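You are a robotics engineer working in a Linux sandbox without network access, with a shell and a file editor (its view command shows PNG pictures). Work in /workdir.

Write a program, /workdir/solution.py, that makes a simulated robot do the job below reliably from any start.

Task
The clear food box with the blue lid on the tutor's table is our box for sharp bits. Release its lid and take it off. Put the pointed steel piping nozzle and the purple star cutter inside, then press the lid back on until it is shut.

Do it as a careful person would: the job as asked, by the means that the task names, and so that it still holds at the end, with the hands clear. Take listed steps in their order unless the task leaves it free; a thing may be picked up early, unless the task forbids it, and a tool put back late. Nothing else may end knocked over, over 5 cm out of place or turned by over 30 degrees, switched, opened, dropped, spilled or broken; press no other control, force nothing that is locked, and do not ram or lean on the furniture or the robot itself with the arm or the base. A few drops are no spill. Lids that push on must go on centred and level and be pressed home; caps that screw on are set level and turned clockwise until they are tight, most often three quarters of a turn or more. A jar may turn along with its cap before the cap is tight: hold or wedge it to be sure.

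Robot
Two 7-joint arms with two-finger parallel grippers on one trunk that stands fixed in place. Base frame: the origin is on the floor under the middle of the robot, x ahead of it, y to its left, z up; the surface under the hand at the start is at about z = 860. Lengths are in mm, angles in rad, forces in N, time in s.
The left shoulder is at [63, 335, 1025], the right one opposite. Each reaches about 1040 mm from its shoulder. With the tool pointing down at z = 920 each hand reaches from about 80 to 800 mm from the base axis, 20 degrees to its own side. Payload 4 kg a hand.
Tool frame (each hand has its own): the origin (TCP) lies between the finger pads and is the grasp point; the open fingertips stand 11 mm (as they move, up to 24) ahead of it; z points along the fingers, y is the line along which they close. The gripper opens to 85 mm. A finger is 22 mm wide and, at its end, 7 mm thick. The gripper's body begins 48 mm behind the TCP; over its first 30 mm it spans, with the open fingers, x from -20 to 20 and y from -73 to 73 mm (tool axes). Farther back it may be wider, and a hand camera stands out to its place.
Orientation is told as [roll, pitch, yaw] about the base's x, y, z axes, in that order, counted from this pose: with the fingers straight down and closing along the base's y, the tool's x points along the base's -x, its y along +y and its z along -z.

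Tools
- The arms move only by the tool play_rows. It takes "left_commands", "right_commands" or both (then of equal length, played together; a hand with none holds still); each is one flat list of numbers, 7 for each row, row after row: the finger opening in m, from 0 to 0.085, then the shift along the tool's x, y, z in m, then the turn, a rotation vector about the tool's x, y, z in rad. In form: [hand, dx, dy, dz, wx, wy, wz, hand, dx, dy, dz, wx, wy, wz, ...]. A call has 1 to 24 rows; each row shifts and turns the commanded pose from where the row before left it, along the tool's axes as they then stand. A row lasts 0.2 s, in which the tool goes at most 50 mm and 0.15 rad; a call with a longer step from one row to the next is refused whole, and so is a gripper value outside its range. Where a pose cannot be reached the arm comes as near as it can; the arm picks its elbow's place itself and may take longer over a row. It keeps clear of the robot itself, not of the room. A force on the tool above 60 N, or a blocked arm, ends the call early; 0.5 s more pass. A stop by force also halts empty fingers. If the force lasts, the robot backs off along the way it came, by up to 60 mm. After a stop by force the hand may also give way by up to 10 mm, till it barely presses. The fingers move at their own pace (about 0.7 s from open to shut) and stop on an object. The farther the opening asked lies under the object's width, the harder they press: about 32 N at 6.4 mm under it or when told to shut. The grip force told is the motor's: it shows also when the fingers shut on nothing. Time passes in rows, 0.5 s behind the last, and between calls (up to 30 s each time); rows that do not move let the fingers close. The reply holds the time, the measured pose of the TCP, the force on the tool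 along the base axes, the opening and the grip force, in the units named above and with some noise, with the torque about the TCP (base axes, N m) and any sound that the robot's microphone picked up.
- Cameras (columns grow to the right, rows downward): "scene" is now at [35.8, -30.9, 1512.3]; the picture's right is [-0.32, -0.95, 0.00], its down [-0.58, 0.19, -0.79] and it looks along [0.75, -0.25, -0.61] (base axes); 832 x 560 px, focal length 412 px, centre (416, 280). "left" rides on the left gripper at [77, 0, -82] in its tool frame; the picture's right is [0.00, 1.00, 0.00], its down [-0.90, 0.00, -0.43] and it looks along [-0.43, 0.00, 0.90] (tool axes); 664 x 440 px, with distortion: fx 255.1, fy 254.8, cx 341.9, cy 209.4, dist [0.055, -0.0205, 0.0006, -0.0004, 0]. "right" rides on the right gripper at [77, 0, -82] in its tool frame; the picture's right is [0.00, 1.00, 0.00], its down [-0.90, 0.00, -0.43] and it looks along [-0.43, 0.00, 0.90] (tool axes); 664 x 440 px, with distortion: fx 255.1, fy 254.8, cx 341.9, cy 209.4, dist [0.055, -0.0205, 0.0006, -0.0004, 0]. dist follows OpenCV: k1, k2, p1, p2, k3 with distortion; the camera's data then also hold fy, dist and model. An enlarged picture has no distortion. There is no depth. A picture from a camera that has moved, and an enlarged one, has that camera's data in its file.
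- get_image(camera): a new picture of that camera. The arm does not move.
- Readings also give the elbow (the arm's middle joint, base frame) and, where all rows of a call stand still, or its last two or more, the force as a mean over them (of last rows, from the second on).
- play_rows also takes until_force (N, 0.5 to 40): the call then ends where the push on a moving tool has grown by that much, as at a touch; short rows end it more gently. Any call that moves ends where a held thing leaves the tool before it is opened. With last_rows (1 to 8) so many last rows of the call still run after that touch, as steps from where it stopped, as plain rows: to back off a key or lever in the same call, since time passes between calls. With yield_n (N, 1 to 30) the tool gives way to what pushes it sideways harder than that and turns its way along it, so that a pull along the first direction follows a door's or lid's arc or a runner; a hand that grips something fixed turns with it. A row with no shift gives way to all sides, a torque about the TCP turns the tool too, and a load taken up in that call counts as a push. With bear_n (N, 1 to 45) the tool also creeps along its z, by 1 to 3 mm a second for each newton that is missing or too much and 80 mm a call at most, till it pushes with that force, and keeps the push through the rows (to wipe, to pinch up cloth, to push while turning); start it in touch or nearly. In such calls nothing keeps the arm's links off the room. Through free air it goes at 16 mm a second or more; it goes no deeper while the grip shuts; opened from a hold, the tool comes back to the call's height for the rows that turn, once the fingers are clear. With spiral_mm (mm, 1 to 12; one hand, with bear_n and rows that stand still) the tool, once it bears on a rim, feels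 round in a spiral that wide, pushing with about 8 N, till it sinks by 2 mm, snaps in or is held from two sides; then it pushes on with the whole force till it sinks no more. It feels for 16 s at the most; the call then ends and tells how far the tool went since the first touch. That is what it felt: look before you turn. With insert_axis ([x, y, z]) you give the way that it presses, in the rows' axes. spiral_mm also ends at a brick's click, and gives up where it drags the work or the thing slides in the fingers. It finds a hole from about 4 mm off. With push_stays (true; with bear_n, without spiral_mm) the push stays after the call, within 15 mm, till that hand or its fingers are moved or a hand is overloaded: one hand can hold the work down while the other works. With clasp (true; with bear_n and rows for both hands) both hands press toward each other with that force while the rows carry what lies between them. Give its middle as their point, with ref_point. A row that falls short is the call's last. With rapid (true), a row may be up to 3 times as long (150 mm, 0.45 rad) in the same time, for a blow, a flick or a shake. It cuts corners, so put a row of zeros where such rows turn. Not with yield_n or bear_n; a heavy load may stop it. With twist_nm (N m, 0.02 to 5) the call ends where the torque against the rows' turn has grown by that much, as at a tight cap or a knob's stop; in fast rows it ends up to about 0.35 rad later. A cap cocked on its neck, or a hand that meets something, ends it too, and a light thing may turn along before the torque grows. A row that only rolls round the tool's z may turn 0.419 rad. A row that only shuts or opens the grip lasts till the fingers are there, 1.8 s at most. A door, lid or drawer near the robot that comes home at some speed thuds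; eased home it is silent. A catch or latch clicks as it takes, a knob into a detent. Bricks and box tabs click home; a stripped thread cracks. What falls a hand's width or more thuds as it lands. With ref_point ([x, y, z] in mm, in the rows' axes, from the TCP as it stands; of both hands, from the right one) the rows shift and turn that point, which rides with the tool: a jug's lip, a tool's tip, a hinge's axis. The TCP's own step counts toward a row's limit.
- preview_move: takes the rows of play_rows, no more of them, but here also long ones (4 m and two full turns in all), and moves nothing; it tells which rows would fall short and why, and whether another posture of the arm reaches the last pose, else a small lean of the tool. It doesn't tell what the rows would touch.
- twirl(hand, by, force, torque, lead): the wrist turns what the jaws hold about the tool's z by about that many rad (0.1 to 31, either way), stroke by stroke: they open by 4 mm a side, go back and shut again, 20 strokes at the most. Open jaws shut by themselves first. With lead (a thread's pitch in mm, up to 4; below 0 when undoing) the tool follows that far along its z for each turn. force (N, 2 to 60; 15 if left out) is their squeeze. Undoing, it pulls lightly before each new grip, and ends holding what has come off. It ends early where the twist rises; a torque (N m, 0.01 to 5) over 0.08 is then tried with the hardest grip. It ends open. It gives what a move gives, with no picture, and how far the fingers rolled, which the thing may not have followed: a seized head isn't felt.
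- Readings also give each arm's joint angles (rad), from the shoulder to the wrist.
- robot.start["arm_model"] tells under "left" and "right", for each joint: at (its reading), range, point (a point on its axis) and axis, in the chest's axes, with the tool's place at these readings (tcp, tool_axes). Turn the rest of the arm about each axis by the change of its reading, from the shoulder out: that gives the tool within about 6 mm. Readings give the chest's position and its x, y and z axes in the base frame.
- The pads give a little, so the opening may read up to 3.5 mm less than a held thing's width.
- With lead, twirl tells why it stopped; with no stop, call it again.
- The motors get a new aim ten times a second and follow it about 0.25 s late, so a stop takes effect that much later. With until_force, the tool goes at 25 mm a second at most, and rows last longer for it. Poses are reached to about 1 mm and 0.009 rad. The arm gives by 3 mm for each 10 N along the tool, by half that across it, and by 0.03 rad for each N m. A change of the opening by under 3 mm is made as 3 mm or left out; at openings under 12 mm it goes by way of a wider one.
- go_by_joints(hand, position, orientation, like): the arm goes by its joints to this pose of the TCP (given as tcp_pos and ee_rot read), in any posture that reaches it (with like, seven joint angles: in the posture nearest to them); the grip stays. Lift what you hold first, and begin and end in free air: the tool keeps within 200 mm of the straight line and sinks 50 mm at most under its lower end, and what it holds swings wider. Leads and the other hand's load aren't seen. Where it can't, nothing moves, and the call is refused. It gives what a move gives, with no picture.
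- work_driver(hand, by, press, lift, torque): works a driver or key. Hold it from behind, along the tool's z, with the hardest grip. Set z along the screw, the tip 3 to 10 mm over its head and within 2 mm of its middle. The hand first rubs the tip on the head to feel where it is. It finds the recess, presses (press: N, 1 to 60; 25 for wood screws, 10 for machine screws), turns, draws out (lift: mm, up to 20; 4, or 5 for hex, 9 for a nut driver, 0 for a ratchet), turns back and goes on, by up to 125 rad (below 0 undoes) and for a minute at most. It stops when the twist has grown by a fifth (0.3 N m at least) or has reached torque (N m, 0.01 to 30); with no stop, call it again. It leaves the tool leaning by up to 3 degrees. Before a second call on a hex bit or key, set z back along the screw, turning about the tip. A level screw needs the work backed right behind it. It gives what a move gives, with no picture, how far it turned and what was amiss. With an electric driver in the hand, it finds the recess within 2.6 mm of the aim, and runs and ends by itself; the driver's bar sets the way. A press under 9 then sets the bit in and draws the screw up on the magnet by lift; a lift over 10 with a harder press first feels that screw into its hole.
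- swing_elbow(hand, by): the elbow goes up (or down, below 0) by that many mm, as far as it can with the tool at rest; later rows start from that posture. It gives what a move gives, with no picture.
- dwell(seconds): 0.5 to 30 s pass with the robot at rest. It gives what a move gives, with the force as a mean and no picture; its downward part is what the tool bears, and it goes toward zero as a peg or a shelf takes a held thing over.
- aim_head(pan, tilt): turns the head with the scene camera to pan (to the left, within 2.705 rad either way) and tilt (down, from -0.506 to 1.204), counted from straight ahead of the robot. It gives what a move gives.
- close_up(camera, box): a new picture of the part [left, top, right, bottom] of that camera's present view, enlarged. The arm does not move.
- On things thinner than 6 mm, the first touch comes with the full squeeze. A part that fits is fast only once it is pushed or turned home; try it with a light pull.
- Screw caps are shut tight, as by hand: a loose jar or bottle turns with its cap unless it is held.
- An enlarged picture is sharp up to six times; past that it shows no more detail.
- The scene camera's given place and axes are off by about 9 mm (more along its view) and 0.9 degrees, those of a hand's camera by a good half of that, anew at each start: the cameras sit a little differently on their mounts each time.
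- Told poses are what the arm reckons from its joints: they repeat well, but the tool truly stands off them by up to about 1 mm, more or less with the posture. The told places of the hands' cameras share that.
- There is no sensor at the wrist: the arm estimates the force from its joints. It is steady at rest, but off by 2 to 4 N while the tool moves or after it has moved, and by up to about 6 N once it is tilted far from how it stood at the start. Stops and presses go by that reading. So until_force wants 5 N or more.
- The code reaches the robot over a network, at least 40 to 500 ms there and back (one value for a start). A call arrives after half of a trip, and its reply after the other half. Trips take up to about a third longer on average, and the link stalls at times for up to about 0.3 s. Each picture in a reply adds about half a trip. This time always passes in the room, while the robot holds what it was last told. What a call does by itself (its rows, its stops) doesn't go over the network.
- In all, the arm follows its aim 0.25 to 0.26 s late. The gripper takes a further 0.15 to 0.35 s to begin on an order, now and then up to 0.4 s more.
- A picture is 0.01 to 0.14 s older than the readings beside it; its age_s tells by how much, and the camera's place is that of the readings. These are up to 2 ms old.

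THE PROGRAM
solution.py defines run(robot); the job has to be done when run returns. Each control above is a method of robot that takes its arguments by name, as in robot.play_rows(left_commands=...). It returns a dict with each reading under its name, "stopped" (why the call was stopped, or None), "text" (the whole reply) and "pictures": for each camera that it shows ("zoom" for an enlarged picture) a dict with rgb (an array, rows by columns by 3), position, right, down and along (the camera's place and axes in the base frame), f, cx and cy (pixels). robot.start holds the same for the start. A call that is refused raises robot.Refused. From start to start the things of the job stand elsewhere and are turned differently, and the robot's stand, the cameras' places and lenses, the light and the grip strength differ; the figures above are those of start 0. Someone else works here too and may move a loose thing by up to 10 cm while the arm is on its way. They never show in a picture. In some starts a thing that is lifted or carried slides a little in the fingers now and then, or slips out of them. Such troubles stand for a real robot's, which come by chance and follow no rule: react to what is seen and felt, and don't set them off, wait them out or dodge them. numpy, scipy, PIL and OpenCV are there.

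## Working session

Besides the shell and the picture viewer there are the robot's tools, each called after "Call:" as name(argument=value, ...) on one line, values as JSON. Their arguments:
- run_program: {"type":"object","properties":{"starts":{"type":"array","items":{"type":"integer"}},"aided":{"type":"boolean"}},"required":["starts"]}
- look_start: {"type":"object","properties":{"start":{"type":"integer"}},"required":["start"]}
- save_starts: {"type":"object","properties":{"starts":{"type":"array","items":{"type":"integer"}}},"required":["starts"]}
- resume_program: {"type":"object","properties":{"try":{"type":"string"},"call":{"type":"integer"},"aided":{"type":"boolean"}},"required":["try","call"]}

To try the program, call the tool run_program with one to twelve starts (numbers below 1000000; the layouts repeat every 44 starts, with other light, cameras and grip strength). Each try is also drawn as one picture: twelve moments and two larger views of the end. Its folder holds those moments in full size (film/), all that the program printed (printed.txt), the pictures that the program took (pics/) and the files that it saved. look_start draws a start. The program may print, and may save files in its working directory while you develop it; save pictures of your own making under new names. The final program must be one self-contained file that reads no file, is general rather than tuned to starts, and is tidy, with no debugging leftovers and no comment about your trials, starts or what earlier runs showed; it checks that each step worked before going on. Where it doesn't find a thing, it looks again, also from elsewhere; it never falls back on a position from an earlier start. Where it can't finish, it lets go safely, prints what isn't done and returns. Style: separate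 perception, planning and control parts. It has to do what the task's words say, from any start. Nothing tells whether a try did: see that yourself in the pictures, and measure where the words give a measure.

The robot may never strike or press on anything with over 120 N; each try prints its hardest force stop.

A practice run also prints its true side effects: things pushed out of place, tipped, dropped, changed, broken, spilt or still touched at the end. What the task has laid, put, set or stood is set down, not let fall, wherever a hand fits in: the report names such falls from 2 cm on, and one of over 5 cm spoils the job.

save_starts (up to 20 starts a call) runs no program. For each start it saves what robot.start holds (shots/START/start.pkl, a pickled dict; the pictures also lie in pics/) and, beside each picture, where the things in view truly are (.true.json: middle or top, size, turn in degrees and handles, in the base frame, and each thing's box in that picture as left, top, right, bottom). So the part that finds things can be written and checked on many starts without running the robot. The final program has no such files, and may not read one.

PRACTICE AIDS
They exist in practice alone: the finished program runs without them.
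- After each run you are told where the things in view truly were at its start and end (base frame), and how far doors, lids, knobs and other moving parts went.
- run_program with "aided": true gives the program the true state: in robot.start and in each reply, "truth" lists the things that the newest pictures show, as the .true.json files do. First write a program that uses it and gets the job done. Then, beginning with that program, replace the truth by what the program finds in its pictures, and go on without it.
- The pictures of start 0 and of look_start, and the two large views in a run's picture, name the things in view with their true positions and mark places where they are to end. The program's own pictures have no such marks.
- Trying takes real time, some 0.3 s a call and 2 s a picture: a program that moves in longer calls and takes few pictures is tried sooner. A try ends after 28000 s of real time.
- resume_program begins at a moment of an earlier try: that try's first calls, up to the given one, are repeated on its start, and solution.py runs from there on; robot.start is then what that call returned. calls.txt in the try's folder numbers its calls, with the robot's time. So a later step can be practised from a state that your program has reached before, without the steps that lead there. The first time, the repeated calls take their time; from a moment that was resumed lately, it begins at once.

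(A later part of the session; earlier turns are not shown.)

```bash
cd /workdir && cat src/d_control.py src/e_job.py
```

```text
# =====================================================================================
# Control
# =====================================================================================

BRISK, STEADY, SLOW, CREEPING = 30.0, 15.0, 5.0, 1.5  # mm in a row
ROWS_IN_A_CALL = 24


class Body:
    """Moves the robot, and keeps its latest readings and what it has heard."""

    def __init__(self, robot):
        self.robot, self.readings = robot, dict(robot.start)
        self.openings = dict.fromkeys(HANDS, WIDE_OPEN)
        self.sounds = []

    def call(self, control, **arguments):
        try:
            reply = getattr(self.robot, control)(**arguments)
        except self.robot.Refused as refusal:
            raise Trouble(f'{control} was refused ({refusal})') from refusal
        self.readings.update(reply)
        self.sounds += re.findall(r'heard: (\w+)', reply['text'])
        return reply

    def tool(self, hand):
        axes = Rotation.from_euler('xyz', self.readings[hand + '_ee_rot']).as_matrix() @ FINGERS_DOWN
        return pose(self.readings[hand + '_tcp_pos'], axes)

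    def posture(self, hand):
        return np.array(self.readings[hand + '_joint angles'], float)

    def gap(self, hand):
        return self.readings[hand + '_finger_gap']

    def holds(self, hand):
        return self.openings[hand] == 0 and self.gap(hand) > 5

    def play(self, hand, steps, **options):
        """Play steps of the tool. Returns why they were stopped, if they were."""
        for first in range(0, len(steps), ROWS_IN_A_CALL):
            rows = [[self.openings[hand] / 1000, *(step[:3] / 1000), *step[3:]]
                    for step in steps[first:first + ROWS_IN_A_CALL]]
            reply = self.call('play_rows', **{hand + '_commands': np.ravel(rows).tolist()}, **options)
            if reply['stopped'] and 'left the tool' in reply['stopped']:
                self.openings[hand] = max(self.gap(hand), 15)
                raise Trouble(f'the {hand} hand lost what it held')
            if reply['stopped']:
                return reply['stopped']
        return None

    def steps_to(self, hand, goal, pace):
        start = self.tool(hand)
        distance, angle = apart(start, goal)
        count = int(max(distance / pace, angle / min(0.12, pace / 100))) + 1
        poses = stations(start[None], goal[None], count)[0]
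        return [step_of(inverse(here) @ there) for here, there in zip(poses, poses[1:])]

    def move(self, hand, goal, pace=BRISK, exactly=False):
        """Go straight to a pose through free air."""
        for _ in range(1 + exactly):
            stopped = self.play(hand, self.steps_to(hand, goal, pace))
            if stopped:
                raise Trouble(f'the {hand} hand was stopped ({stopped})')
            distance, angle = apart(self.tool(hand), goal)
            if distance > 10 or angle > 0.06:
                raise Trouble(f'the {hand} hand fell short of its pose')
            if distance < 0.3 and angle < 0.003:
                break

    def feel(self, hand, goal, pace=CREEPING, force=5.0):
        """Go straight to a pose until something is touched. Returns whether something was.

        The force is only an estimate, so a touch counts once a second push gets no farther.
        """
        last = None
        while self.play(hand, self.steps_to(hand, goal, pace), until_force=force):
            if last is not None and apart(last, self.tool(hand))[0] < 2:
                return True
            last = self.tool(hand)
        return False

    def jaws(self, hand, opening, step=np.zeros(6)):
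        """Set the fingers' opening, and meanwhile make one small step."""
        if opening != self.openings[hand] or step.any():
            self.openings[hand] = opening
            self.play(hand, [step, np.zeros(6)] if step.any() else [step])

    def grip(self, hand, width, leeway):
        """Shut the fingers on something of a known width."""
        self.jaws(hand, 0)
        if abs(self.gap(hand) - width) > leeway:
            raise Trouble(f'the {hand} fingers shut to {self.gap(hand):.0f} mm instead of {width:.0f}')

    def swing(self, hand, tool, posture):
        """Go by the joints to a pose, in a given posture."""
        angles = Rotation.from_matrix(tool[:3, :3] @ FINGERS_DOWN).as_euler('xyz')
        reply = self.call('go_by_joints', hand=hand, position=tool[:3, 3].tolist(),
                          orientation=angles.tolist(), like=posture.tolist())
        if reply['stopped']:
            raise Trouble(f'the {hand} arm was stopped ({reply["stopped"]})')

    def press(self, hand, force):
        """Push along the fingers with a force, starting in touch."""
        self.play(hand, [np.zeros(6)] * 5, bear_n=force)


# =====================================================================================
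# The job
# =====================================================================================

ATTEMPTS = 30


class Job:
    """Looks at the table, does the step that is due, and repeats that until the box is shut."""

    def __init__(self, robot):
        self.body = Body(robot)
        self.scene = Scene(table=upright(570, 0, TABLE_Z))
        self.eyes = Eyes(self.body, self.scene)
        self.planner = Planner(robot.start, self.body.posture)
        self.to_measure = [*HANDS, 'scene']
        self.lid_shut = True
        self.boxed = set()
        self.icing_rays = []

    def undone(self):
        steps = [f'the {name} is not in the box' for name in SHARP_BITS if name not in self.boxed]
        return steps + ['the lid is not shut'] * (not self.lid_shut)

    def work(self):
        for _ in range(ATTEMPTS):
            try:
                self.stow()
                if self.to_measure:
                    self.measure_cameras()
                self.survey()
                if not self.undone():
                    return
                self.next_step()
            except Trouble as trouble:
                print(f'Trouble: {trouble}.')
                self.let_go()

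    def next_step(self):
        scene = self.scene
        loose = [name for name in SHARP_BITS if name not in self.boxed]
        if self.lid_shut:
            self.open_box()
        elif lid_is_seated(scene, 8) and not loose:
            self.press_lid()
        elif not lid_is_parked(scene):
            self.park_lid()
        elif loose:
            self.put_in(loose[0])
        else:
            self.put_lid_on()

    # ---------------------------------------------------------------------------------
    # Getting about

    def travel(self, hand, goal, other_arm=None):
        """Bring the empty hand to a posture."""
        stops = self.planner.way(hand, goal, self.body.openings[hand], self.scene, other_arm)
        if stops is None:
            raise Trouble(f'there is no free way for the {hand} arm')
        for stop in stops:
            now = self.body.posture(hand)
            for posture in np.linspace(now, stop, int(np.abs(stop - now)[:6].max() / 1.2) + 2)[1:]:
                self.body.swing(hand, self.planner.arms[hand].forward(posture[None])[0][0], posture)

    def stow(self, hands=HANDS, other_arm=None):
        for hand in hands:
            if np.abs(self.body.posture(hand) - STOWED).max() > 0.15:
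                self.travel(hand, STOWED, other_arm)

    def begin(self, plan, opening, other_arm=None):
        """Go to the first pose of a plan, with the other arm out of the way unless it is at work."""
        if plan is None:
            raise Trouble('no hand has a free route')
        if other_arm is None:
            self.stow([other_hand(plan.hand)])
        self.body.jaws(plan.hand, opening)
        self.travel(plan.hand, plan.postures[0], other_arm)
        return plan

    def approach(self, name, make_plan, opening, looks=1, other_arm=None):
        """Go to a thing and look at it. Returns the plan, set right by what the hand's camera sees."""
        for _ in range(4):
            planned, tipped = getattr(self.scene, name), self.scene.tipped
            plan = self.begin(make_plan(), opening(), other_arm)
            poses, self.icing_rays = plan.poses.copy(), []
            for look in range(looks):
                if look:
                    self.body.move(plan.hand, poses[look], STEADY)
                if not self.locate(name, self.eyes.look(plan.hand)):
                    raise Trouble(f'the {plan.hand} hand does not see the {name}')
                distance, angle = apart(planned, getattr(self.scene, name))
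                if distance > 10 or angle > 0.2 or tipped != self.scene.tipped:
                    self.body.move(plan.hand, plan.poses[0])
                    break
                poses[:4] = getattr(self.scene, name) @ inverse(planned) @ plan.poses[:4]
            else:
                return replace(plan, poses=poses)
        raise Trouble(f'the {name} does not stay in its place')

    def let_go(self):
        """Set down whatever is held, and draw the hands back from the table."""
        for hand in sorted(HANDS, key=self.body.gap):
            try:
                if self.body.holds(hand):
                    self.body.feel(hand, raised(self.body.tool(hand), -150), SLOW)
                    self.body.jaws(hand, min(self.body.gap(hand) + 8, WIDE_OPEN))
                tool = self.body.tool(hand)
                if tool[2, 3] < TABLE_Z + 110:
                    self.body.move(hand, tool @ shift(z=-65), SLOW)
                    self.body.move(hand, raised(self.body.tool(hand), 30), STEADY)
            except Trouble as trouble:
                print(f'Trouble while letting go: {trouble}.')

    # ---------------------------------------------------------------------------------
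    # Looking

    def find_table(self):
        for pan in (0, 0.2, -0.2):
            self.body.call('aim_head', pan=pan, tilt=0.88)
            view = self.eyes.look('scene')
            table = find_table(view, self.scene.table)
            if table is not None:
                self.scene.table = table
                return
        raise Trouble('the table is not seen')

    def measure_cameras(self):
        """Find out how each camera sits on its mount, with the shut lid as the mark."""
        self.find_table()
        self.survey(('lid',))
        while self.to_measure[0] != 'scene':
            self.measure_hand_camera(self.to_measure[0])
            self.to_measure.pop(0)
        self.stow()
        sighting = self.eyes.lid(self.eyes.look('scene'), LID_SHUT_Z, ANYHOW)
        if sighting is not None:
            self.eyes.mounts['scene'] = solve_mount([sighting], self.scene.lid, [0.3, 0.3, 0.003],
                                                    [9, 9, 14] + [0.016] * 3)[0]
        self.to_measure.pop(0)
        self.find_table()

    def measure_hand_camera(self, hand):
        stances = [(150, -1.1), (150, 1.1), (75, 1.1), (75, -1.1)]
        plan = self.planner.views(self.scene, self.scene.lid[:3, 3] + 10 * UP, stances, [hand])
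        sightings = []
        for tool in self.begin(plan, WIDE_OPEN).poses[:len(stances)]:
            self.body.move(hand, tool)
            sightings.append(self.eyes.lid(self.eyes.look(hand), LID_SHUT_Z, ANYHOW))
        if None in sightings:
            raise Trouble(f'the {hand} hand does not see the lid')
        guess = levelled(sightings[-1].pose, LID_SHUT_Z)
        mount, lid, misfit = solve_mount(sightings, guess, [30, 30, 0.2], [6, 6, 8] + [0.01] * 3)
        if misfit > 3:
            raise Trouble(f'the views of the {hand} hand do not agree')
        self.eyes.mounts[hand] = mount
        self.scene.lid, self.scene.box = lid, levelled(lid, 0)

    def survey(self, names=('lid', 'box', *SHARP_BITS)):
        """Look from the head for everything that matters; what is not seen, the hands look for."""
        scene, view = self.scene, self.eyes.look('scene')
        for name, found in [('cake', find_cake(view, scene.table)), ('cookie', find_cookie(view, scene.table))]:
            if found is not None:
                setattr(scene, name, found)
        missing = []
        for name in names:
            covered = name == 'box' and (self.lid_shut or not lid_is_parked(scene))
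            if not (covered or name in self.boxed or self.locate(name, view)):
                missing.append(name)
        for name in missing:
            self.search(name)

    def search(self, name):
        """Look for a thing with the hands' cameras: where it was last seen, then all over the table."""
        last = getattr(self.scene, name)
        targets = [] if last is None else [last[:3, 3]]
        targets += list(apply(self.scene.table, cuboid([150, -100], [0, 280, -280], [0])))
        for target in targets:
            plan = self.planner.views(self.scene, target, [(190, 0)])
            if plan and self.locate(name, self.eyes.look(self.begin(plan, WIDE_OPEN).hand)):
                return
        raise Trouble(f'the {name} is not to be found')

    def locate(self, name, view):
        """Look for a thing in a picture and note its pose. Returns whether it was seen."""
        found = getattr(self, 'locate_' + name)(view)
        if found is None:
            return False
        last = getattr(self.scene, name)
        if last is not None and name != 'nozzle':
            flat_star = name == 'star' and name not in self.scene.tipped
            found = turned_like(found, last, 5 if flat_star else 2)
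        setattr(self.scene, name, found)
        if name == 'lid' and self.lid_shut:
            self.scene.box = levelled(found, 0)
        return True

    def locate_lid(self, view):
        if self.lid_shut:
            sighting = self.eyes.lid(view, LID_SHUT_Z, ON_A_LEVEL)
            return sighting and sighting.pose
        sighting = self.eyes.lid(view, np.clip(self.scene.lid[2, 3] - TABLE_Z, 20, 50), ANYHOW)
        if sighting and lid_is_parked(replace(self.scene, lid=sighting.pose)):
            sighting = fit_lid(sighting.view, levelled(sighting.pose, LID_PARKED_Z), ON_A_LEVEL)
        return sighting and sighting.pose

    def locate_box(self, view):
        """The head sees the clear box less well than the hands; it only tells if the box was moved."""
        found = self.eyes.box(view, self.scene.box)
        if found is not None and view.camera == 'scene':
            distance, angle = apart(found, self.scene.box)
            return self.scene.box if distance < 8 and angle < 0.1 else found
        return found

    def locate_star(self, view):
        seen = self.eyes.star(view, BOX_FLOOR_Z * ('star' in self.boxed))
        if seen is None:
            return None
        self.note_tipped('star', seen[1])
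        return seen[0]

    def note_tipped(self, name, tipped):
        self.scene.tipped = self.scene.tipped | {name} if tipped else self.scene.tipped - {name}

    def locate_nozzle(self, view):
        """Two looks from one hand tell the icing's height, and so whether the nozzle stands or lies."""
        seen = self.eyes.icing(view)
        if seen is None:
            return None
        near, ray = seen
        floor = TABLE_Z + BOX_FLOOR_Z * ('nozzle' in self.boxed)
        self.icing_rays = [*self.icing_rays, ray][-2:] if view.camera in HANDS else []
        if len(self.icing_rays) == 2:
            height = meeting_point(self.icing_rays)[0][2] - floor
            self.note_tipped('nozzle', height < (ICING_Z + LYING_ICING_Z) / 2)
        if 'nozzle' in self.scene.tipped:
            return lying_nozzle(near, at_height(ray, floor + LYING_ICING_Z))
        return upright(*at_height(ray, floor + ICING_Z)[:2], floor)

    def lid_in_hand(self, hand, grip):
        """The tool's pose in the frame of the lid that it holds."""
        guess = self.body.tool(hand) @ inverse(grip)
        sighting = fit_lid(self.eyes.look(hand), guess, ANYHOW)
        if sighting.support < 0.3:
            raise Trouble('the lid is not seen in the hand')
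        return inverse(sighting.pose) @ self.body.tool(hand)

    # ---------------------------------------------------------------------------------
    # The lid

    def open_box(self):
        """One hand holds the box down while the other lifts the lid's edge until it lets go."""
        body, planner, scene = self.body, self.planner, self.scene
        if planner.opening(scene) is None:
            self.make_room()
            return
        hold = self.approach('lid', lambda: (planner.opening(scene) or [None])[0], lambda: WIDE_OPEN)
        holder, lifter = hold.hand, other_hand(hold.hand)
        body.move(holder, hold.poses[1], STEADY, exactly=True)
        body.move(holder, hold.poses[2], SLOW)
        body.grip(holder, 77, 5)
        width, holding_arm = body.gap(holder), planner.arm_balls(holder, body.posture(holder))

        pinch = self.approach('lid', lambda: planner.pinch(scene, lifter, holding_arm), lambda: 40,
                              other_arm=holding_arm)
        body.move(lifter, pinch.poses[1], STEADY, exactly=True)
        body.move(lifter, pinch.poses[2], SLOW)
        body.grip(lifter, 20.5, 4)
        self.lid_shut = False
        stuck = body.feel(lifter, raised(body.tool(lifter), 25), force=25.0)
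        if stuck or abs(body.gap(holder) - width) > 3:
            self.lid_shut = True
            raise Trouble('the lid has not come off')

        body.jaws(holder, WIDE_OPEN)
        body.move(holder, hold.poses[1], SLOW)
        body.move(holder, hold.poses[0], STEADY)
        self.stow([holder], planner.arm_balls(lifter, body.posture(lifter)))
        self.lay_lid_down(lifter, pinch.grip)

    def make_room(self):
        """Set aside a sharp bit that is in the way of the hands that open the box."""
        for names in (['nozzle'], ['star'], SHARP_BITS):
            plans = self.planner.opening(replace(self.scene, **dict.fromkeys(names)))
            if plans:
                hands = np.vstack([swept(plan.poses[None], hand_balls(WIDE_OPEN))[0][0] for plan in plans])
                self.set_aside(min(names, key=lambda name: apart(getattr(self.scene, name), self.scene.box)[0]),
                               keep_free=hands)
                return
        raise Trouble('the hands cannot get at the box')

    def take_lid(self, make_plan):
        """Slide one finger under the loose lid's skirt, pinch the edge and lift it."""
        body = self.body
        plan = self.approach('lid', make_plan, lambda: LID_JAWS)
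        hand, upward = plan.hand, lid_jaws_shift(plan.poses[2])
        beside, under = (plan.poses[k] @ upward for k in (1, 2))
        body.move(hand, raised(beside, 3), STEADY, exactly=True)
        if lid_is_parked(self.scene):
            if not body.feel(hand, raised(beside, -9), 1.0):
                raise Trouble('the table is not felt')
            under[2, 3] = beside[2, 3] = body.tool(hand)[2, 3] + 1.0
            body.move(hand, beside, SLOW, exactly=True)
        body.move(hand, under, CREEPING)
        body.grip(hand, 20.5, 4)
        body.move(hand, raised(body.tool(hand), 12), SLOW)
        return plan

    def park_lid(self):
        def parking():
            return self.planner.transfer(self.scene, 'lid', *spots_on_table(self.scene, 'lid'))

        plan = self.take_lid(parking)
        self.lay_lid_down(plan.hand, plan.grip)

    def replan_lid(self, hand, grip, spots, to_box=False):
        """The route for the lid as it now sits in the fingers."""
        held = self.lid_in_hand(hand, grip)
        self.scene.lid = self.body.tool(hand) @ inverse(held)
        plan = self.planner.transfer(self.scene, 'lid', *spots(self.scene, 'lid'), to_box, [hand], held)
        if plan is None:
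            raise Trouble('there is no free route for the lid')
        return plan

    def lay_lid_down(self, hand, grip):
        plan = self.replan_lid(hand, grip, spots_on_table)
        self.carry(plan)
        self.body.move(hand, raised(plan.poses[5], 15), STEADY)
        self.body.feel(hand, raised(plan.poses[5], -1))
        self.release_lid(hand, plan.spot)

    def release_lid(self, hand, spot):
        self.scene.lid = spot
        self.body.jaws(hand, LID_JAWS, step_of(lid_jaws_shift(self.body.tool(hand))))
        self.body.move(hand, spot @ shift(y=-20, z=1) @ inverse(spot) @ self.body.tool(hand), SLOW)
        self.body.move(hand, self.body.tool(hand) @ shift(z=-75), STEADY)

    def put_lid_on(self):
        """Hook the lid's far edge over the rim, draw it snug, and lower the near edge."""
        body, scene = self.body, self.scene

        def closing(hands=HANDS):
            return self.planner.transfer(scene, 'lid', *spots_in_box(scene, 'lid'), True, hands)

        hands = [plan.hand for plan in [closing()] if plan]
        over_the_box = self.planner.views(scene, scene.box[:3, 3] + RIM_Z * UP, [(100, 0)], hands)
        hand = self.begin(over_the_box, WIDE_OPEN).hand
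        if not self.locate('box', self.eyes.look(hand)):
            raise Trouble('the open box is not seen')
        plan = self.take_lid(lambda: closing([hand]))
        plan = self.replan_lid(hand, plan.grip, spots_in_box, True)
        self.carry(plan)
        held = self.lid_in_hand(hand, plan.grip)
        over, hooked, snug, lowered = (lid @ held for lid in hooking(plan.spot))
        body.move(hand, over, SLOW, exactly=True)
        if body.feel(hand, hooked) and apart(body.tool(hand), hooked)[0] > 3:
            body.move(hand, raised(body.tool(hand), 25), SLOW)
            self.lay_lid_down(hand, held)
            raise Trouble('the lid does not go over the rim')
        body.move(hand, snug, CREEPING)
        body.feel(hand, lowered)
        self.release_lid(hand, plan.spot)

    def press_lid(self):
        """Press the lid's middle with shut fingers until it snaps home."""
        body, scene = self.body, self.scene
        plan = self.approach('lid', lambda: self.planner.press(scene), lambda: WIDE_OPEN)
        hand = plan.hand
        if not lid_is_seated(scene, 4):
            self.park_lid()
            return
        body.jaws(hand, 0)
        body.move(hand, plan.poses[1], STEADY)
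        if not body.feel(hand, plan.poses[2]):
            raise Trouble('the lid is not felt')
        body.sounds.clear()
        for force in (25.0, 40.0):
            if 'snap' not in body.sounds:
                body.press(hand, force)
        body.move(hand, plan.poses[1], SLOW)
        body.move(hand, plan.poses[0], STEADY)
        body.jaws(hand, WIDE_OPEN)
        seen = self.locate('lid', self.eyes.look(hand))
        self.lid_shut = 'snap' in body.sounds or (seen and lid_is_seated(scene, 1))
        if not self.lid_shut:
            self.park_lid()

    # ---------------------------------------------------------------------------------
    # The sharp bits

    def take(self, name, make_plan):
        body = self.body
        plan = self.approach(name, make_plan, lambda: grips_for(name, self.scene).opening, looks=2)
        body.move(plan.hand, plan.poses[1], SLOW)
        body.feel(plan.hand, plan.poses[2], SLOW, 8.0)
        body.grip(plan.hand, grips_for(name, self.scene).width, 6)
        return plan

    def carry(self, plan):
        for tool in plan.poses[3:5]:
            self.body.move(plan.hand, tool, STEADY)
            if not self.body.holds(plan.hand):
                raise Trouble(f'the {plan.hand} hand lost what it held')

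    def set_down(self, name, plan, floor):
        """Lower a thing until it touches, let go of it and draw back upwards."""
        body, hand = self.body, plan.hand
        down = raised(plan.poses[5], TABLE_Z + floor - plan.spot[2, 3])
        body.move(hand, plan.poses[4], SLOW, exactly=True)
        if not body.feel(hand, raised(down, 12), SLOW):
            body.feel(hand, raised(down, -1.5))
        if body.tool(hand)[2, 3] - down[2, 3] > 25:
            body.move(hand, plan.poses[4], SLOW)
            return False
        body.jaws(hand, body.gap(hand) + 6)
        body.move(hand, plan.poses[6], SLOW)
        setattr(self.scene, name, levelled(plan.spot, floor))
        return True

    def set_aside(self, name, **wishes):
        def aside():
            return self.planner.transfer(self.scene, name, *spots_on_table(self.scene, name, **wishes))

        plan = self.take(name, aside)
        self.carry(plan)
        if not self.set_down(name, plan, 0):
            raise Trouble(f'something is in the way under the {name}')

    def put_in(self, name):
        scene, planner = self.scene, self.planner
        if planner.into_box(scene, name) is None:
            self.set_aside(name, near=scene.box)
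            return
        plan = self.take(name, lambda: planner.into_box(scene, name))
        for _ in range(3):
            planned = scene.box
            self.carry(plan)
            if not self.locate('box', self.eyes.look(plan.hand)):
                self.locate('box', self.eyes.look('scene'))
            moved = scene.box @ inverse(planned)
            close = apart(planned, scene.box)[0] < 10
            if close and self.set_down(name, replace(plan, poses=moved @ plan.poses, spot=moved @ plan.spot),
                                       BOX_FLOOR_Z):
                break
            setattr(scene, name, self.body.tool(plan.hand) @ inverse(plan.grip))
            plan = planner.into_box(scene, name, [plan.hand], plan.grip)
            if plan is None:
                raise Trouble(f'there is no free route for the {name}')
        else:
            raise Trouble(f'the {name} does not go into the box')
        self.boxed.add(name)
        self.icing_rays = []
        view = self.eyes.look(plan.hand)
        self.locate('box', view)
        if not (self.locate(name, view) and over_box(scene, getattr(scene, name), 5)):
            self.boxed.remove(name)


def run(robot):
    job = Job(robot)
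    job.work()
    undone = job.undone()
    print('Not done: ' + ', '.join(undone) + '.' if undone else 'Done: both sharp bits are in the shut box.')
```

```bash
cd /workdir && cat src/a_geometry.py src/b_perception.py
```

```text
"""Open the clear food box, put the piping nozzle and the star cutter in, and shut it again.

Lengths are in mm, angles in rad, and poses are 4 x 4 matrices in the base frame. The parts are:
geometry, perception, planning, control, and the job that ties them together.
"""
import itertools
import re
from dataclasses import dataclass, replace
from functools import partial

import cv2
import numpy as np
from scipy.optimize import least_squares
from scipy.spatial.transform import Rotation

# =====================================================================================
# Geometry
# =====================================================================================

HANDS = ('left', 'right')
SHARP_BITS = ('nozzle', 'star')
TABLE_Z = 860.0
UP = np.array([0.0, 0.0, 1.0])
FINGERS_DOWN = np.diag([-1.0, 1.0, -1.0])


class Trouble(Exception):
    """A step could not be done."""


def pose(position=(0, 0, 0), axes=None):
    T = np.eye(4)
    T[:3, 3] = position
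    if axes is not None:
        T[:3, :3] = axes
    return T


def turn(x=0.0, y=0.0, z=0.0):
    """The pose that only turns, by this rotation vector."""
    return pose(axes=Rotation.from_rotvec([x, y, z]).as_matrix())


def shift(x=0.0, y=0.0, z=0.0):
    return pose((x, y, z))


def nudge(step):
    """The pose of a shift and a rotation vector, given as six numbers."""
    return shift(*step[:3]) @ turn(*step[3:])


def step_of(T):
    return np.r_[T[:3, 3], Rotation.from_matrix(T[:3, :3]).as_rotvec()]


def inverse(T):
    return pose(-T[:3, :3].T @ T[:3, 3], T[:3, :3].T)


def apply(T, points):
    return points @ T[:3, :3].T + T[:3, 3]


def upright(x, y, z, yaw=0.0):
    return shift(x, y, z) @ turn(z=yaw)


def yaw_of(T):
    return np.arctan2(T[1, 0], T[0, 0])


def tilt_of(T):
    return np.arccos(np.clip(T[2, 2], -1, 1))


def apart(A, B):
    """Distance and angle between two poses."""
    step = step_of(inverse(A) @ B)
    return np.linalg.norm(step[:3]), np.linalg.norm(step[3:])


def levelled(T, z):
    """The level pose at the same place, z over the table."""
    return upright(*T[:2, 3], TABLE_Z + z, yaw_of(T))


def turned_like(T, other, symmetry):
    """Of the poses in which a symmetric thing looks the same, the one nearest to another pose."""
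    pitch = 2 * np.pi / symmetry
    return T @ turn(z=np.round(yaw_of(inverse(T) @ other) / pitch) * pitch)


def aim(heading, dip, roll=0.0):
    """Tool axes with the fingers pointing along a heading, dip under the horizontal.

    At roll 0 the fingers close horizontally and the camera rides on top.
    """
    along = np.array([np.cos(heading) * np.cos(dip), np.sin(heading) * np.cos(dip), -np.sin(dip)])
    closing = np.array([np.sin(heading), -np.cos(heading), 0.0])
    return pose(axes=np.column_stack([np.cross(closing, along), closing, along])) @ turn(z=roll)


def rounded_outline(half_length, half_width, radius, z, segments=6):
    """The corners of a rounded rectangle whose length lies along x."""
    points = []
    for quarter, (sx, sy) in enumerate([(1, 1), (-1, 1), (-1, -1), (1, -1)]):
        for angle in (quarter + np.linspace(0, 1, segments + 1)) * np.pi / 2:
            points.append([sx * (half_length - radius) + radius * np.cos(angle),
                           sy * (half_width - radius) + radius * np.sin(angle), z])
    return np.array(points)


def cuboid(xs, ys, zs):
    return np.array(list(itertools.product(xs, ys, zs)), float)


def filled(xs, ys, zs, spacing):
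    return cuboid(*(np.linspace(low, high, int(np.ceil((high - low) / spacing)) + 1)
                    for low, high in (xs, ys, zs)))


def stations(starts, ends, count):
    """Evenly spread poses from each start to each end, both included."""
    share = np.linspace(0, 1, count + 1)[:, None]
    turns = Rotation.from_matrix(starts[:, :3, :3].swapaxes(1, 2) @ ends[:, :3, :3]).as_rotvec()
    turned = Rotation.from_rotvec((turns[:, None] * share).reshape(-1, 3)).as_matrix()
    poses = np.repeat(starts[:, None], count + 1, 1)
    poses[..., :3, :3] = poses[..., :3, :3] @ turned.reshape(len(starts), -1, 3, 3)
    poses[..., :3, 3] += (ends - starts)[:, None, :3, 3] * share
    return poses


def raised(poses, by):
    poses = np.array(poses)
    poses[..., 2, 3] += by
    return poses


def star_petals():
    spokes = np.arange(-3, 4)
    radius = (STAR_RADIUS - 0.9) * (1 - np.abs(spokes) / 6)
    angle = spokes * np.pi / 15
    flat = np.vstack([[0, 0], np.column_stack([radius * np.cos(angle), radius * np.sin(angle)])])
    petal = np.array([[x, y, z] for x, y in flat for z in (0, STAR_HEIGHT)])
    return [apply(turn(z=k * STAR_PITCH), petal) for k in range(5)]


# The things. Each has its origin under its middle; the lid's lies at its skirt's lower edge.
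# A shape is a list of convex parts, each given by its corners.
TABLE_HALF = np.array([300.0, 500.0])
RIM_Z, BOX_FLOOR_Z = 61.0, 4.0
LID_SHUT_Z, LID_RESTING_Z, LID_PARKED_Z = 51.0, 53.0, 10.0
LID_HALF_WIDTH, LID_DISH_Z = 49.0, 13.0
STAR_RADIUS, STAR_HEIGHT, STAR_PITCH = 27.2, 20.0, 2 * np.pi / 5
ICING_Z, LYING_ICING_X, LYING_ICING_Z = 27.5, 15.0, 9.0
FLANGE, FLANGE_WIDTH, FLANGE_Z = (81.0, 45.0, 25.6), 6.5, 59.5

LID_SHAPE = [np.vstack([rounded_outline(84.8, 48.75, 29.4, z) for z in (0, 15.4)])]
LID_FLAPS = [cuboid([side * 83.3, side * 86.3], [-25, 25], [-LID_PARKED_Z, 10]) for side in (1, -1)]
STAR_SHAPE = star_petals()
ON_TWO_TIPS = pose((0, -STAR_HEIGHT / 2, 22), [[0, 1, 0], [0, 0, 1], [1, 0, 0]])
TIPPED_STAR_SHAPE = [apply(ON_TWO_TIPS, petal) for petal in STAR_SHAPE]
CAKE_SHAPE = [np.vstack([rounded_outline(r, r, r, z) for z in (0, top)])
              for r, top in [(122, 18), (100, 185), (68, 262)]]


@dataclass
class Scene:
    """What is known of the table: the poses of the things, None while one is not found.

    tipped names the nozzle if it lies on its side, and the star if it stands on two of its tips.
    """
    table: np.ndarray = None
    box: np.ndarray = None
    lid: np.ndarray = None
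    nozzle: np.ndarray = None
    star: np.ndarray = None
    cookie: np.ndarray = None
    cake: np.ndarray = None
    tipped: frozenset = frozenset()


# =====================================================================================
# Perception
# =====================================================================================

class View:
    """A picture without distortion or colour cast, and the pose of its camera."""

    def __init__(self, camera, picture, mount, table):
        self.camera = camera
        self.f = float(picture['f'])
        self.centre = np.array([picture['cx'], picture['cy']]) - 0.5
        self.rgb = np.asarray(picture['rgb'], np.float32)
        if picture.get('dist') is not None:
            ideal = np.array([[self.f, 0, self.centre[0]], [0, self.f, self.centre[1]], [0, 0, 1]])
            lens = ideal.copy()
            lens[1, 1] = picture.get('fy', self.f)
            self.rgb = cv2.undistort(self.rgb, lens, np.array(picture['dist'], float), None, ideal)
        self.size = np.array(self.rgb.shape[1::-1])
        axes = np.column_stack([picture['right'], picture['down'], picture['along']])
        self.told = pose(picture['position'], Rotation.from_matrix(axes).as_matrix())
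        self.pose = self.told @ mount
        self.rgb /= self.colour_cast(table)
        logs = np.log(cv2.GaussianBlur(self.rgb, (0, 0), 0.7) + 15)
        self.red = logs[..., 0] - logs[..., 1]
        self.blue = logs[..., 2] - logs[..., 1]

    def colour_cast(self, table):
        """The tint of the grey table top."""
        grid = cuboid(np.linspace(-0.7, 0.9, 70) * TABLE_HALF[0],
                      np.linspace(-0.8, 0.8, 120) * TABLE_HALF[1], [0])
        colours = self.sample(self.rgb, apply(table, grid)[None])[0] + 1
        tints = colours / colours[:, 1:2]
        grey = (colours[:, 1] > 70) & (colours.max(1) < 250) & (np.abs(np.log(tints)).max(1) < 0.17)
        return np.median(tints[grey], 0) if grey.sum() > 20 else np.ones(3, np.float32)

    def pixels(self, in_camera):
        return self.centre + self.f * in_camera[..., :2] / np.maximum(in_camera[..., 2:], 1.0)

    def project(self, points):
        return self.pixels(apply(inverse(self.pose), points))

    def shows(self, points):
        pixels = self.project(points)
        return ((pixels >= 0) & (pixels < self.size - 1)).all(-1)

    def ray(self, pixel):
        direction = self.pose[:3, :3] @ np.r_[(pixel - self.centre) / self.f, 1]
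        return self.pose[:3, 3], direction / np.linalg.norm(direction)

    def sample(self, image, points):
        pixels = self.project(points).astype(np.float32)
        return cv2.remap(image, pixels[..., 0], pixels[..., 1], cv2.INTER_LINEAR)

    def mask(self, shape, T):
        """Where a shape at this pose lies in the picture."""
        mask = np.zeros(self.rgb.shape[:2], np.float32)
        for part in shape:
            part = apply(inverse(self.pose) @ T, part)
            if (part[:, 2] > 20).any():
                pixels = np.clip(self.pixels(part[part[:, 2] > 20]), -1e4, 1e4)
                cv2.fillConvexPoly(mask, cv2.convexHull(pixels.round().astype(np.int32)), 1.0)
        return mask


def ramp(values, low, high):
    return np.clip((values - low) / (high - low), 0, 1).astype(np.float32)


def lid_colour(view):
    return ramp(view.blue - view.red, 0.05, 0.14) * ramp(view.red, 0.0, -0.03)


def star_colour(view):
    return (ramp(view.blue, 0.05, 0.18) * ramp(view.red, -0.02, 0.04)
            * ramp(view.blue - view.red, -0.03, 0.04))


def icing_colour(view):
    return (ramp(view.red, 0.07, 0.18) * ramp(view.blue, -0.04, 0.02)
            * ramp(view.red - view.blue, 0.0, 0.06) * ramp(view.rgb[..., 0], 40, 70))


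def tan_colour(view):
    return ramp(view.red - view.blue, 0.07, 0.2) * ramp(view.blue, -0.02, -0.06)


def dark_colour(view):
    return ramp(view.rgb.max(-1), 120, 70)


def centroid(image):
    moments = cv2.moments(image)
    return np.array([moments['m10'], moments['m01']]) / max(moments['m00'], 1e-6)


def rounded_distance(points, half_length, half_width, radius):
    """Signed distance in the plane from a rounded rectangle."""
    x = np.abs(points[..., 0]) - (half_length - radius)
    y = np.abs(points[..., 1]) - (half_width - radius)
    return np.hypot(np.maximum(x, 0), np.maximum(y, 0)) + np.minimum(np.maximum(x, y), 0) - radius


def plane_grid(half, step):
    xs, ys = (np.arange(-int(h / step), int(h / step) + 1) * step for h in half)
    return np.stack([*np.meshgrid(xs, ys, indexing='ij'), np.zeros((len(xs), len(ys)))], -1)


def patch_scores(view, colour, table, z, outline, bands, step, yaw=0.0):
    """For each place on the table, how well a colour fills an outline at height z and ends there.

    bands are two ranges of distance from the outline: the one to be filled and the one to be free.
    """
    grid = plane_grid(TABLE_HALF + 100, step)
    chart = view.sample(colour, apply(table @ shift(z=z), grid))
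    cells = plane_grid([np.hypot(*outline[:2]) + bands[1][1]] * 2, step)
    distance = rounded_distance(apply(turn(z=-yaw), cells), *outline)
    inside, outside = ((distance >= low) & (distance <= high) for low, high in bands)
    kernel = (inside / inside.sum() - outside / outside.sum()).astype(np.float32)
    on_table = rounded_distance(grid, *TABLE_HALF, 0) < 25 - 0.8 * outline[1]
    return on_table * cv2.filter2D(chart, -1, kernel, borderType=cv2.BORDER_CONSTANT)


def peaks(scores, table, step, least, count=1):
    """The best few places that score at least so much, as poses on the table."""
    grid = plane_grid(TABLE_HALF + 100, step)
    places = []
    while len(places) < count and scores.max() >= least:
        top = grid[scores >= scores.max() - 1e-3]
        place = top[len(top) // 2]
        places.append(table @ shift(*place))
        scores = np.where(np.linalg.norm(grid - place, axis=-1) < 50, 0, scores)
    return places


def find_table(view, guess):
    """The table top, from where it ends against the wooden floor."""
    step = 5.0
    grid = plane_grid(TABLE_HALF + 350, step)
    cells = plane_grid(TABLE_HALF + 60, step)
    distance = rounded_distance(cells, *TABLE_HALF, 0)
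    free_edges = cells[..., 0] > 100 - TABLE_HALF[0]
    kernel = (np.sign(distance) * (np.abs(distance) < 50) * free_edges).astype(np.float32)
    floor = ramp(view.red - view.blue, 0.12, 0.3)
    found = []
    for yaw in np.radians(np.arange(-20, 20.1, 0.5)):
        frame = guess @ turn(z=yaw)
        scores = cv2.filter2D(view.sample(floor, apply(frame, grid)), -1, kernel,
                              borderType=cv2.BORDER_CONSTANT) / (kernel > 0).sum()
        found.append((scores.max(), frame @ shift(*grid.reshape(-1, 3)[scores.argmax()])))
    score, table = max(found, key=lambda entry: entry[0])
    return table if score > 0.25 else None


def find_cake(view, table):
    """The cake, by its black board and the bluish tier on it."""
    board = patch_scores(view, dark_colour(view), table, 12, (122,) * 3, [(-18, -3), (6, 22)], 3.0)
    bluish = ramp(view.blue - view.red, 0.03, 0.1)
    tier = patch_scores(view, bluish, table, 70, (95,) * 3, [(-95, -10), (100, 110)], 3.0)
    return next(iter(peaks(board * ramp(tier, 0, 0.3), table, 3.0, 0.1)), None)


def find_cookie(view, table):
    scores = patch_scores(view, tan_colour(view), table, 6, (35,) * 3, [(-35, -4), (6, 16)], 2.0)
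    return next(iter(peaks(scores, table, 2.0, 0.45)), None)


def off_cake(view, scene):
    if scene.cake is None:
        return np.float32(1)
    return 1 - view.mask(CAKE_SHAPE[1:], scene.cake)


def along_polygon(corners, spacing):
    """Evenly spaced points round a polygon, and the number of the side that each lies on."""
    sides = np.roll(corners, -1, 0) - corners
    ends = np.r_[0, np.cumsum(np.linalg.norm(sides, axis=1))]
    along = np.arange(spacing / 2, ends[-1], spacing)
    side = np.searchsorted(ends, along) - 1
    return corners[side] + sides[side] * ((along - ends[side]) / np.diff(ends)[side])[:, None], side


def outline_samples(view, shape, T, spacing=2.0, covers=()):
    """Points of a shape that lie on its outline in the picture, and the outline's normals there.

    covers are further parts that only hide some of the outline.
    """
    to_camera = inverse(view.pose) @ T
    hulls = []
    for part in (*shape, *covers):
        pixels = view.pixels(apply(to_camera, part))
        order = cv2.convexHull(pixels.astype(np.float32), returnPoints=False)[:, 0]
        sides = np.roll(pixels[order], -1, 0) - pixels[order]
        normals = sides[:, ::-1] * [1, -1] / (np.linalg.norm(sides, axis=1, keepdims=True) + 1e-9)
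        hulls.append((part[order], normals, (pixels[order] * normals).sum(1)))
    all_points, all_normals = [], []
    for corners, normals, _ in hulls[:len(shape)]:
        points, side = along_polygon(corners, spacing)
        just_outside = view.pixels(apply(to_camera, points)) + 0.3 * normals[side]
        free = np.all([(just_outside @ n.T - d).max(1) > 0 for _, n, d in hulls], 0)
        all_points.append(points[free])
        all_normals.append(normals[side][free])
    return np.vstack(all_points), np.vstack(all_normals)


def profiles(image, pixels, normals, offsets):
    """The image along each normal; not a number outside the picture."""
    grid = (pixels[:, None] + offsets[:, None] * normals[:, None]).astype(np.float32)
    return cv2.remap(image, grid[..., 0], grid[..., 1], cv2.INTER_LINEAR, borderValue=np.nan)


def steepest_fall(image, pixels, normals, reach):
    """How far out along each normal the image falls most steeply, and how steeply."""
    offsets = np.arange(-reach - 1, reach + 1.01, 0.5)
    values = profiles(image, pixels, normals, offsets)
    fall = np.nan_to_num(values[:, :-2] - values[:, 2:])
    peak = fall[:, 1:-1].argmax(1) + 1
    before, top, after = (fall[np.arange(len(peak)), peak + k] for k in (-1, 0, 1))
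    fine = np.clip((after - before) / np.maximum(2 * top - before - after, 1e-6), -2, 2)
    return offsets[peak + 1] + 0.25 * fine, top


@dataclass
class Sighting:
    """A shape fitted to a picture: its pose, and the outline points that support it."""
    view: View
    pose: np.ndarray
    points: np.ndarray
    normals: np.ndarray
    pixels: np.ndarray
    support: float


ON_A_LEVEL = np.array([100, 100, 1e-3, 1e-5, 1e-5, 1.0])
ANYHOW = np.array([100, 100, 20, 0.15, 0.15, 1.0])


def fit_outline(view, image, samples, guess, freedom, reach):
    """Move a thing from a guess, as far as freedom lets it, until its outline lies on the edges.

    samples gives the outline's points and normals for a pose; the image falls along the normals.
    """
    T = guess
    scale = view.f / np.linalg.norm(view.pose[:3, 3] - guess[:3, 3])
    for span in np.maximum(np.array([1, 1, 0.6, 0.35, 0.2, 0, 0]) * reach * scale, 2.0):
        points, normals = samples(T)
        to_camera = inverse(view.pose) @ T
        local = apply(to_camera, points)
        pixels, depth = view.pixels(local), np.maximum(local[:, 2:], 1.0)
        offsets, fall = steepest_fall(image, pixels, normals, span)
        edge = fall > max(3.0, 0.3 * np.percentile(fall, 85))
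        slope = np.column_stack([normals, -(normals * local[:, :2] / depth).sum(1)])
        slope = slope * view.f / depth @ to_camera[:3, :3]
        jacobian = np.hstack([slope, np.cross(points, slope)])
        strayed, step = step_of(inverse(guess) @ T), np.zeros(6)
        for width in (span, span / 2, span / 3, span / 4):
            weights = edge / (1 + ((offsets - jacobian @ step) / width) ** 2) ** 2
            step = np.linalg.solve(jacobian.T @ (jacobian * weights[:, None]) + np.diag(freedom ** -2),
                                   jacobian.T @ (weights * offsets) - strayed / freedom ** 2)
        T = T @ nudge(step)
    good = edge & (np.abs(offsets - jacobian @ step) < max(1.0, 0.5 * scale))
    found = pixels + offsets[:, None] * normals
    return Sighting(view, T, points[good], normals[good], found[good], good.mean())


def fit_lid(view, guess, freedom):
    """First to where any blue ends, which passes over the lid's inner edges, then finely."""
    blueness = cv2.GaussianBlur(np.maximum(view.rgb[..., 2] - view.rgb[..., 0], -3), (0, 0), 0.7)
    for level, reach in ((22, 12.0), (60, 2.0)):
        image = level * np.tanh(blueness / level)
        sighting = fit_outline(view, image, partial(outline_samples, view, LID_SHAPE, covers=LID_FLAPS),
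                               guess, freedom, reach)
        guess = sighting.pose
    return sighting


def spot_lid(view, scene, z):
    """Roughly where the lid is, if its skirt is about z over the table."""
    blue = lid_colour(view) * off_cake(view, scene)
    yaws = np.radians(np.arange(0, 180, 6))
    scores = [patch_scores(view, blue, scene.table, z + 10, (85, 49, 29), [(-49, -3), (6, 26)], 4.0, yaw)
              for yaw in yaws]
    best = np.argmax(np.max(scores, (1, 2)))
    places = peaks(scores[best], scene.table, 4.0, 0.3)
    return places[0] @ upright(0, 0, z, yaws[best]) if places else None


def line_chart(view, frame, half, step):
    """The fine lines in a level plane, as complex numbers with twice their normal's angle.

    Faint lines count as much as strong ones, and dark or coloured things do not count.
    """
    grey = view.rgb.mean(-1)
    plain = (grey > 0.4 * np.percentile(grey, 70)) & (np.abs(view.red - view.blue) < 0.15)
    plain = cv2.erode(plain.astype(np.float32), np.ones((7, 7)))
    places = apply(frame, plane_grid(half, step))
    scale = view.f / np.linalg.norm(view.pose[:3, 3] - frame[:3, 3])
    lightness = cv2.GaussianBlur(np.log(grey + 15), (0, 0), max(0.7, 0.5 * step * scale))
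    along_x, along_y = np.gradient(view.sample(lightness, places), step)
    slope = along_x + 1j * along_y
    return slope ** 2 / (np.abs(slope) ** 2 + 0.006 ** 2) * view.sample(plain, places)


def band_scores(chart, outline, width, step, yaw):
    """For each place, how well lines run along a band inside an outline, and not just outside it."""
    distance = rounded_distance(apply(turn(z=-yaw), plane_grid([92, 92], step)), *outline)
    band = ramp(distance, 1, -0.5) * ramp(distance, -width - 1, -width + 0.5)
    beyond = (distance > 2) & (distance < 6)
    along_x, along_y = np.gradient(distance, step)
    kernel = (along_x + 1j * along_y) ** 2 * (band / band.sum() - 0.5 * beyond / beyond.sum())
    return sum(cv2.matchTemplate(part(chart).astype(np.float32), part(kernel).astype(np.float32), cv2.TM_CCORR)
               for part in (np.real, np.imag))


def spot_box(view, guess, reach, swing, step):
    """The clear box within reach and swing of a guess, by the lines of its flange, and a score."""
    chart = line_chart(view, guess @ shift(z=FLANGE_Z), [reach + 92] * 2, step)
    places = plane_grid([reach] * 2, step)
    best = guess, 0.0
    for yaw in np.linspace(-swing, swing, 2 * int(swing * 50 / step) + 1):
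        scores = band_scores(chart, FLANGE, FLANGE_WIDTH, step, yaw)
        if scores.max() > best[1]:
            best = guess @ upright(*places.reshape(-1, 3)[scores.argmax()], yaw), scores.max()
    return best


def spot_stars(view, scene, least, count=1):
    """The places that look most like the star."""
    purple = star_colour(view) * off_cake(view, scene)
    scores = patch_scores(view, purple, scene.table, STAR_HEIGHT / 2, (27,) * 3, [(-27, -2), (10, 22)], 2.0)
    return peaks(scores, scene.table, 2.0, least, count)


def fit_star(view, rough, shape):
    """Turn a shape until it covers the purple blob near a rough pose best, then fit its outline."""
    around = view.mask([cuboid([-45, 45], [-45, 45], [0, 40])], rough)
    contours = cv2.findContours((star_colour(view) * around > 0.4).astype(np.uint8),
                                cv2.RETR_EXTERNAL, cv2.CHAIN_APPROX_SIMPLE)[0]
    blob = cv2.drawContours(np.zeros_like(around), contours, -1, 1.0, cv2.FILLED)
    middle = at_height(view.ray(centroid(blob)), rough[2, 3] + np.vstack(shape)[:, 2].mean())
    guesses = [upright(*middle[:2], rough[2, 3], yaw) for yaw in np.radians(np.arange(0, 180, 6))]
    guess = min(guesses, key=lambda T: np.abs(view.mask(shape, T) - blob).sum())
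    purple = 100 * np.clip(view.blue, 0, 0.35)
    return fit_outline(view, purple, partial(outline_samples, view, shape, spacing=1.5), guess, ON_A_LEVEL, 4.0)


def spot_icings(view, scene, least, count=1):
    """The rays to what looks most like the pink icing on the nozzle."""
    pink = icing_colour(view) * off_cake(view, scene)
    scores = patch_scores(view, pink, scene.table, 22, (8,) * 3, [(-8, 0), (14, 24)], 2.0)
    return [view.ray(centroid(pink * view.mask([cuboid([-18, 18], [-18, 18], [8, 36])], place)))
            for place in peaks(scores, scene.table, 2.0, least, count)]


def lying_nozzle(view, icing):
    """The pose of a nozzle on its side: the steel cone runs from the icing where the picture is busy."""
    grey = np.log(view.rgb.mean(-1) + 15)
    scale = view.f / np.linalg.norm(view.pose[:3, 3] - icing)
    busy = np.abs(grey - cv2.GaussianBlur(grey, (0, 0), 4 * scale)) * (1 - icing_colour(view))
    cone = filled((-14, 4), (-8, 8), (10, 10), 1.0)
    poses = [upright(*icing[:2], TABLE_Z, yaw) @ shift(x=-LYING_ICING_X)
             for yaw in np.radians(np.arange(0, 360, 4))]
    scores = np.array([view.sample(busy, apply(T, cone)[None]).mean() for T in poses])
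    weights = np.maximum(scores - 0.7 * scores.max(), 0) * [T[:3, 0] @ poses[scores.argmax()][:3, 0] > 0.6
                                                            for T in poses]
    x, y, _ = weights @ np.array(poses)[:, :3, 0]
    return upright(*icing[:2], TABLE_Z, np.arctan2(y, x)) @ shift(x=-LYING_ICING_X)


def at_height(ray, z):
    origin, direction = ray
    return origin + direction * (z - origin[2]) / direction[2]


def meeting_point(rays):
    """The point nearest to all rays, and how far it lies from the farthest."""
    across = [np.eye(3) - np.outer(direction, direction) for _, direction in rays]
    point = np.linalg.lstsq(sum(across), sum(a @ ray[0] for a, ray in zip(across, rays)), rcond=None)[0]
    return point, max(np.linalg.norm(a @ (point - ray[0])) for a, ray in zip(across, rays))


def solve_mount(sightings, lid, lid_spread, mount_spread):
    """How a camera truly sits on its mount, from its sightings of the shut lid.

    Returns the mount's correction, the lid's pose and the misfit in pixels.
    """
    spread = np.r_[mount_spread, lid_spread, np.tile([0.3] * 3 + [0.002] * 3, len(sightings))]

    def unpack(values):
        values = values * spread
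        return nudge(values[:6]), lid @ upright(*values[6:8], 0, values[8]), values[9:].reshape(-1, 6)

    def misfits(values, wobbly=True):
        mount, lid_pose, wobbles = unpack(values)
        errors = []
        for sighting, wobble in zip(sightings, wobbles):
            same_way = sighting.pose[:3, 0] @ lid[:3, 0] > 0
            camera = sighting.view.told @ mount @ nudge(wobble * wobbly)
            local = apply(inverse(camera) @ lid_pose @ turn(z=0 if same_way else np.pi), sighting.points)
            errors.append(((sighting.view.pixels(local) - sighting.pixels) * sighting.normals).sum(1))
        return np.concatenate(errors)

    best = least_squares(lambda values: np.r_[misfits(values), values], np.zeros(len(spread))).x
    return *unpack(best)[:2], np.sqrt(np.mean(misfits(best, wobbly=False) ** 2))



class Eyes:
    """Takes pictures and finds the things in them: roughly in a wide one, then in an enlarged one."""

    def __init__(self, body, scene):
        self.body, self.scene = body, scene
        self.mounts = {camera: np.eye(4) for camera in ('scene', *HANDS)}

    def look(self, camera):
        picture = self.body.call('get_image', camera=camera)['pictures'][camera]
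        return View(camera, picture, self.mounts[camera], self.scene.table)

    def enlarge(self, view, T, half_sizes):
        """A close-up of a block around a pose."""
        pixels = view.project(apply(T, cuboid(*[(-half, half) for half in half_sizes])))
        low, high = pixels.min(0), pixels.max(0)
        half = view.size * np.clip(((high - low) / view.size).max() / 2, 1 / 12, 1 / 2)
        if half[0] > 0.4 * view.size[0]:
            return view
        middle = np.clip((low + high) / 2, half, view.size - half)
        box = [int(round(edge)) for edge in (*(middle - half), *(middle + half))]
        picture = self.body.call('close_up', camera=view.camera, box=box)['pictures']['zoom']
        return View(view.camera, picture, self.mounts[view.camera], self.scene.table)

    def lid(self, view, z, freedom):
        """A sighting of the lid, whose skirt is about z over the table, or None."""
        rough = spot_lid(view, self.scene, z)
        if rough is None:
            return None
        near = self.enlarge(view, raised(rough, 5), (105, 65, 15))
        sighting = fit_lid(near, rough, freedom)
        return sighting if sighting.support > 0.4 else None

    def box(self, view, last):
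        """The pose of the open box, where it last was unless it shows better nearby, or None."""
        around = self.enlarge(view, raised(last, RIM_Z), (200, 170, 0))
        here, here_score = spot_box(around, last, 6, 0.06, 1.0)
        there, there_score = spot_box(around, last, 120, 0.7, 1.0)
        if there_score > max(0.29, 1.2 * here_score):
            here = there
        elif here_score < 0.22:
            return None
        return spot_box(self.enlarge(view, raised(here, RIM_Z), (94, 58, 0)), here, 3, 0.035, 0.25)[0]

    def star(self, view, z):
        """The pose of the star, which rests z over the table, and whether it is tipped; or None."""
        for rough in spot_stars(view, self.scene, 0.03, 3):
            near = self.enlarge(view, raised(rough, 20), (45, 45, 20))
            for place in spot_stars(near, self.scene, 0.12):
                flat, tipped = (fit_star(near, raised(place, z), shape) for shape in (STAR_SHAPE, TIPPED_STAR_SHAPE))
                best = max(flat, tipped, key=lambda sighting: sighting.support)
                if best.support > 0.4:
                    return best.pose, best is tipped
        return None

    def icing(self, view):
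        """A close-up of the nozzle and the ray to its icing, or None."""
        for rough in spot_icings(view, self.scene, 0.05, 3):
            near = self.enlarge(view, pose(at_height(rough, TABLE_Z + 22)), (42, 42, 10))
            for ray in spot_icings(near, self.scene, 0.35):
                return near, ray
        return None
```

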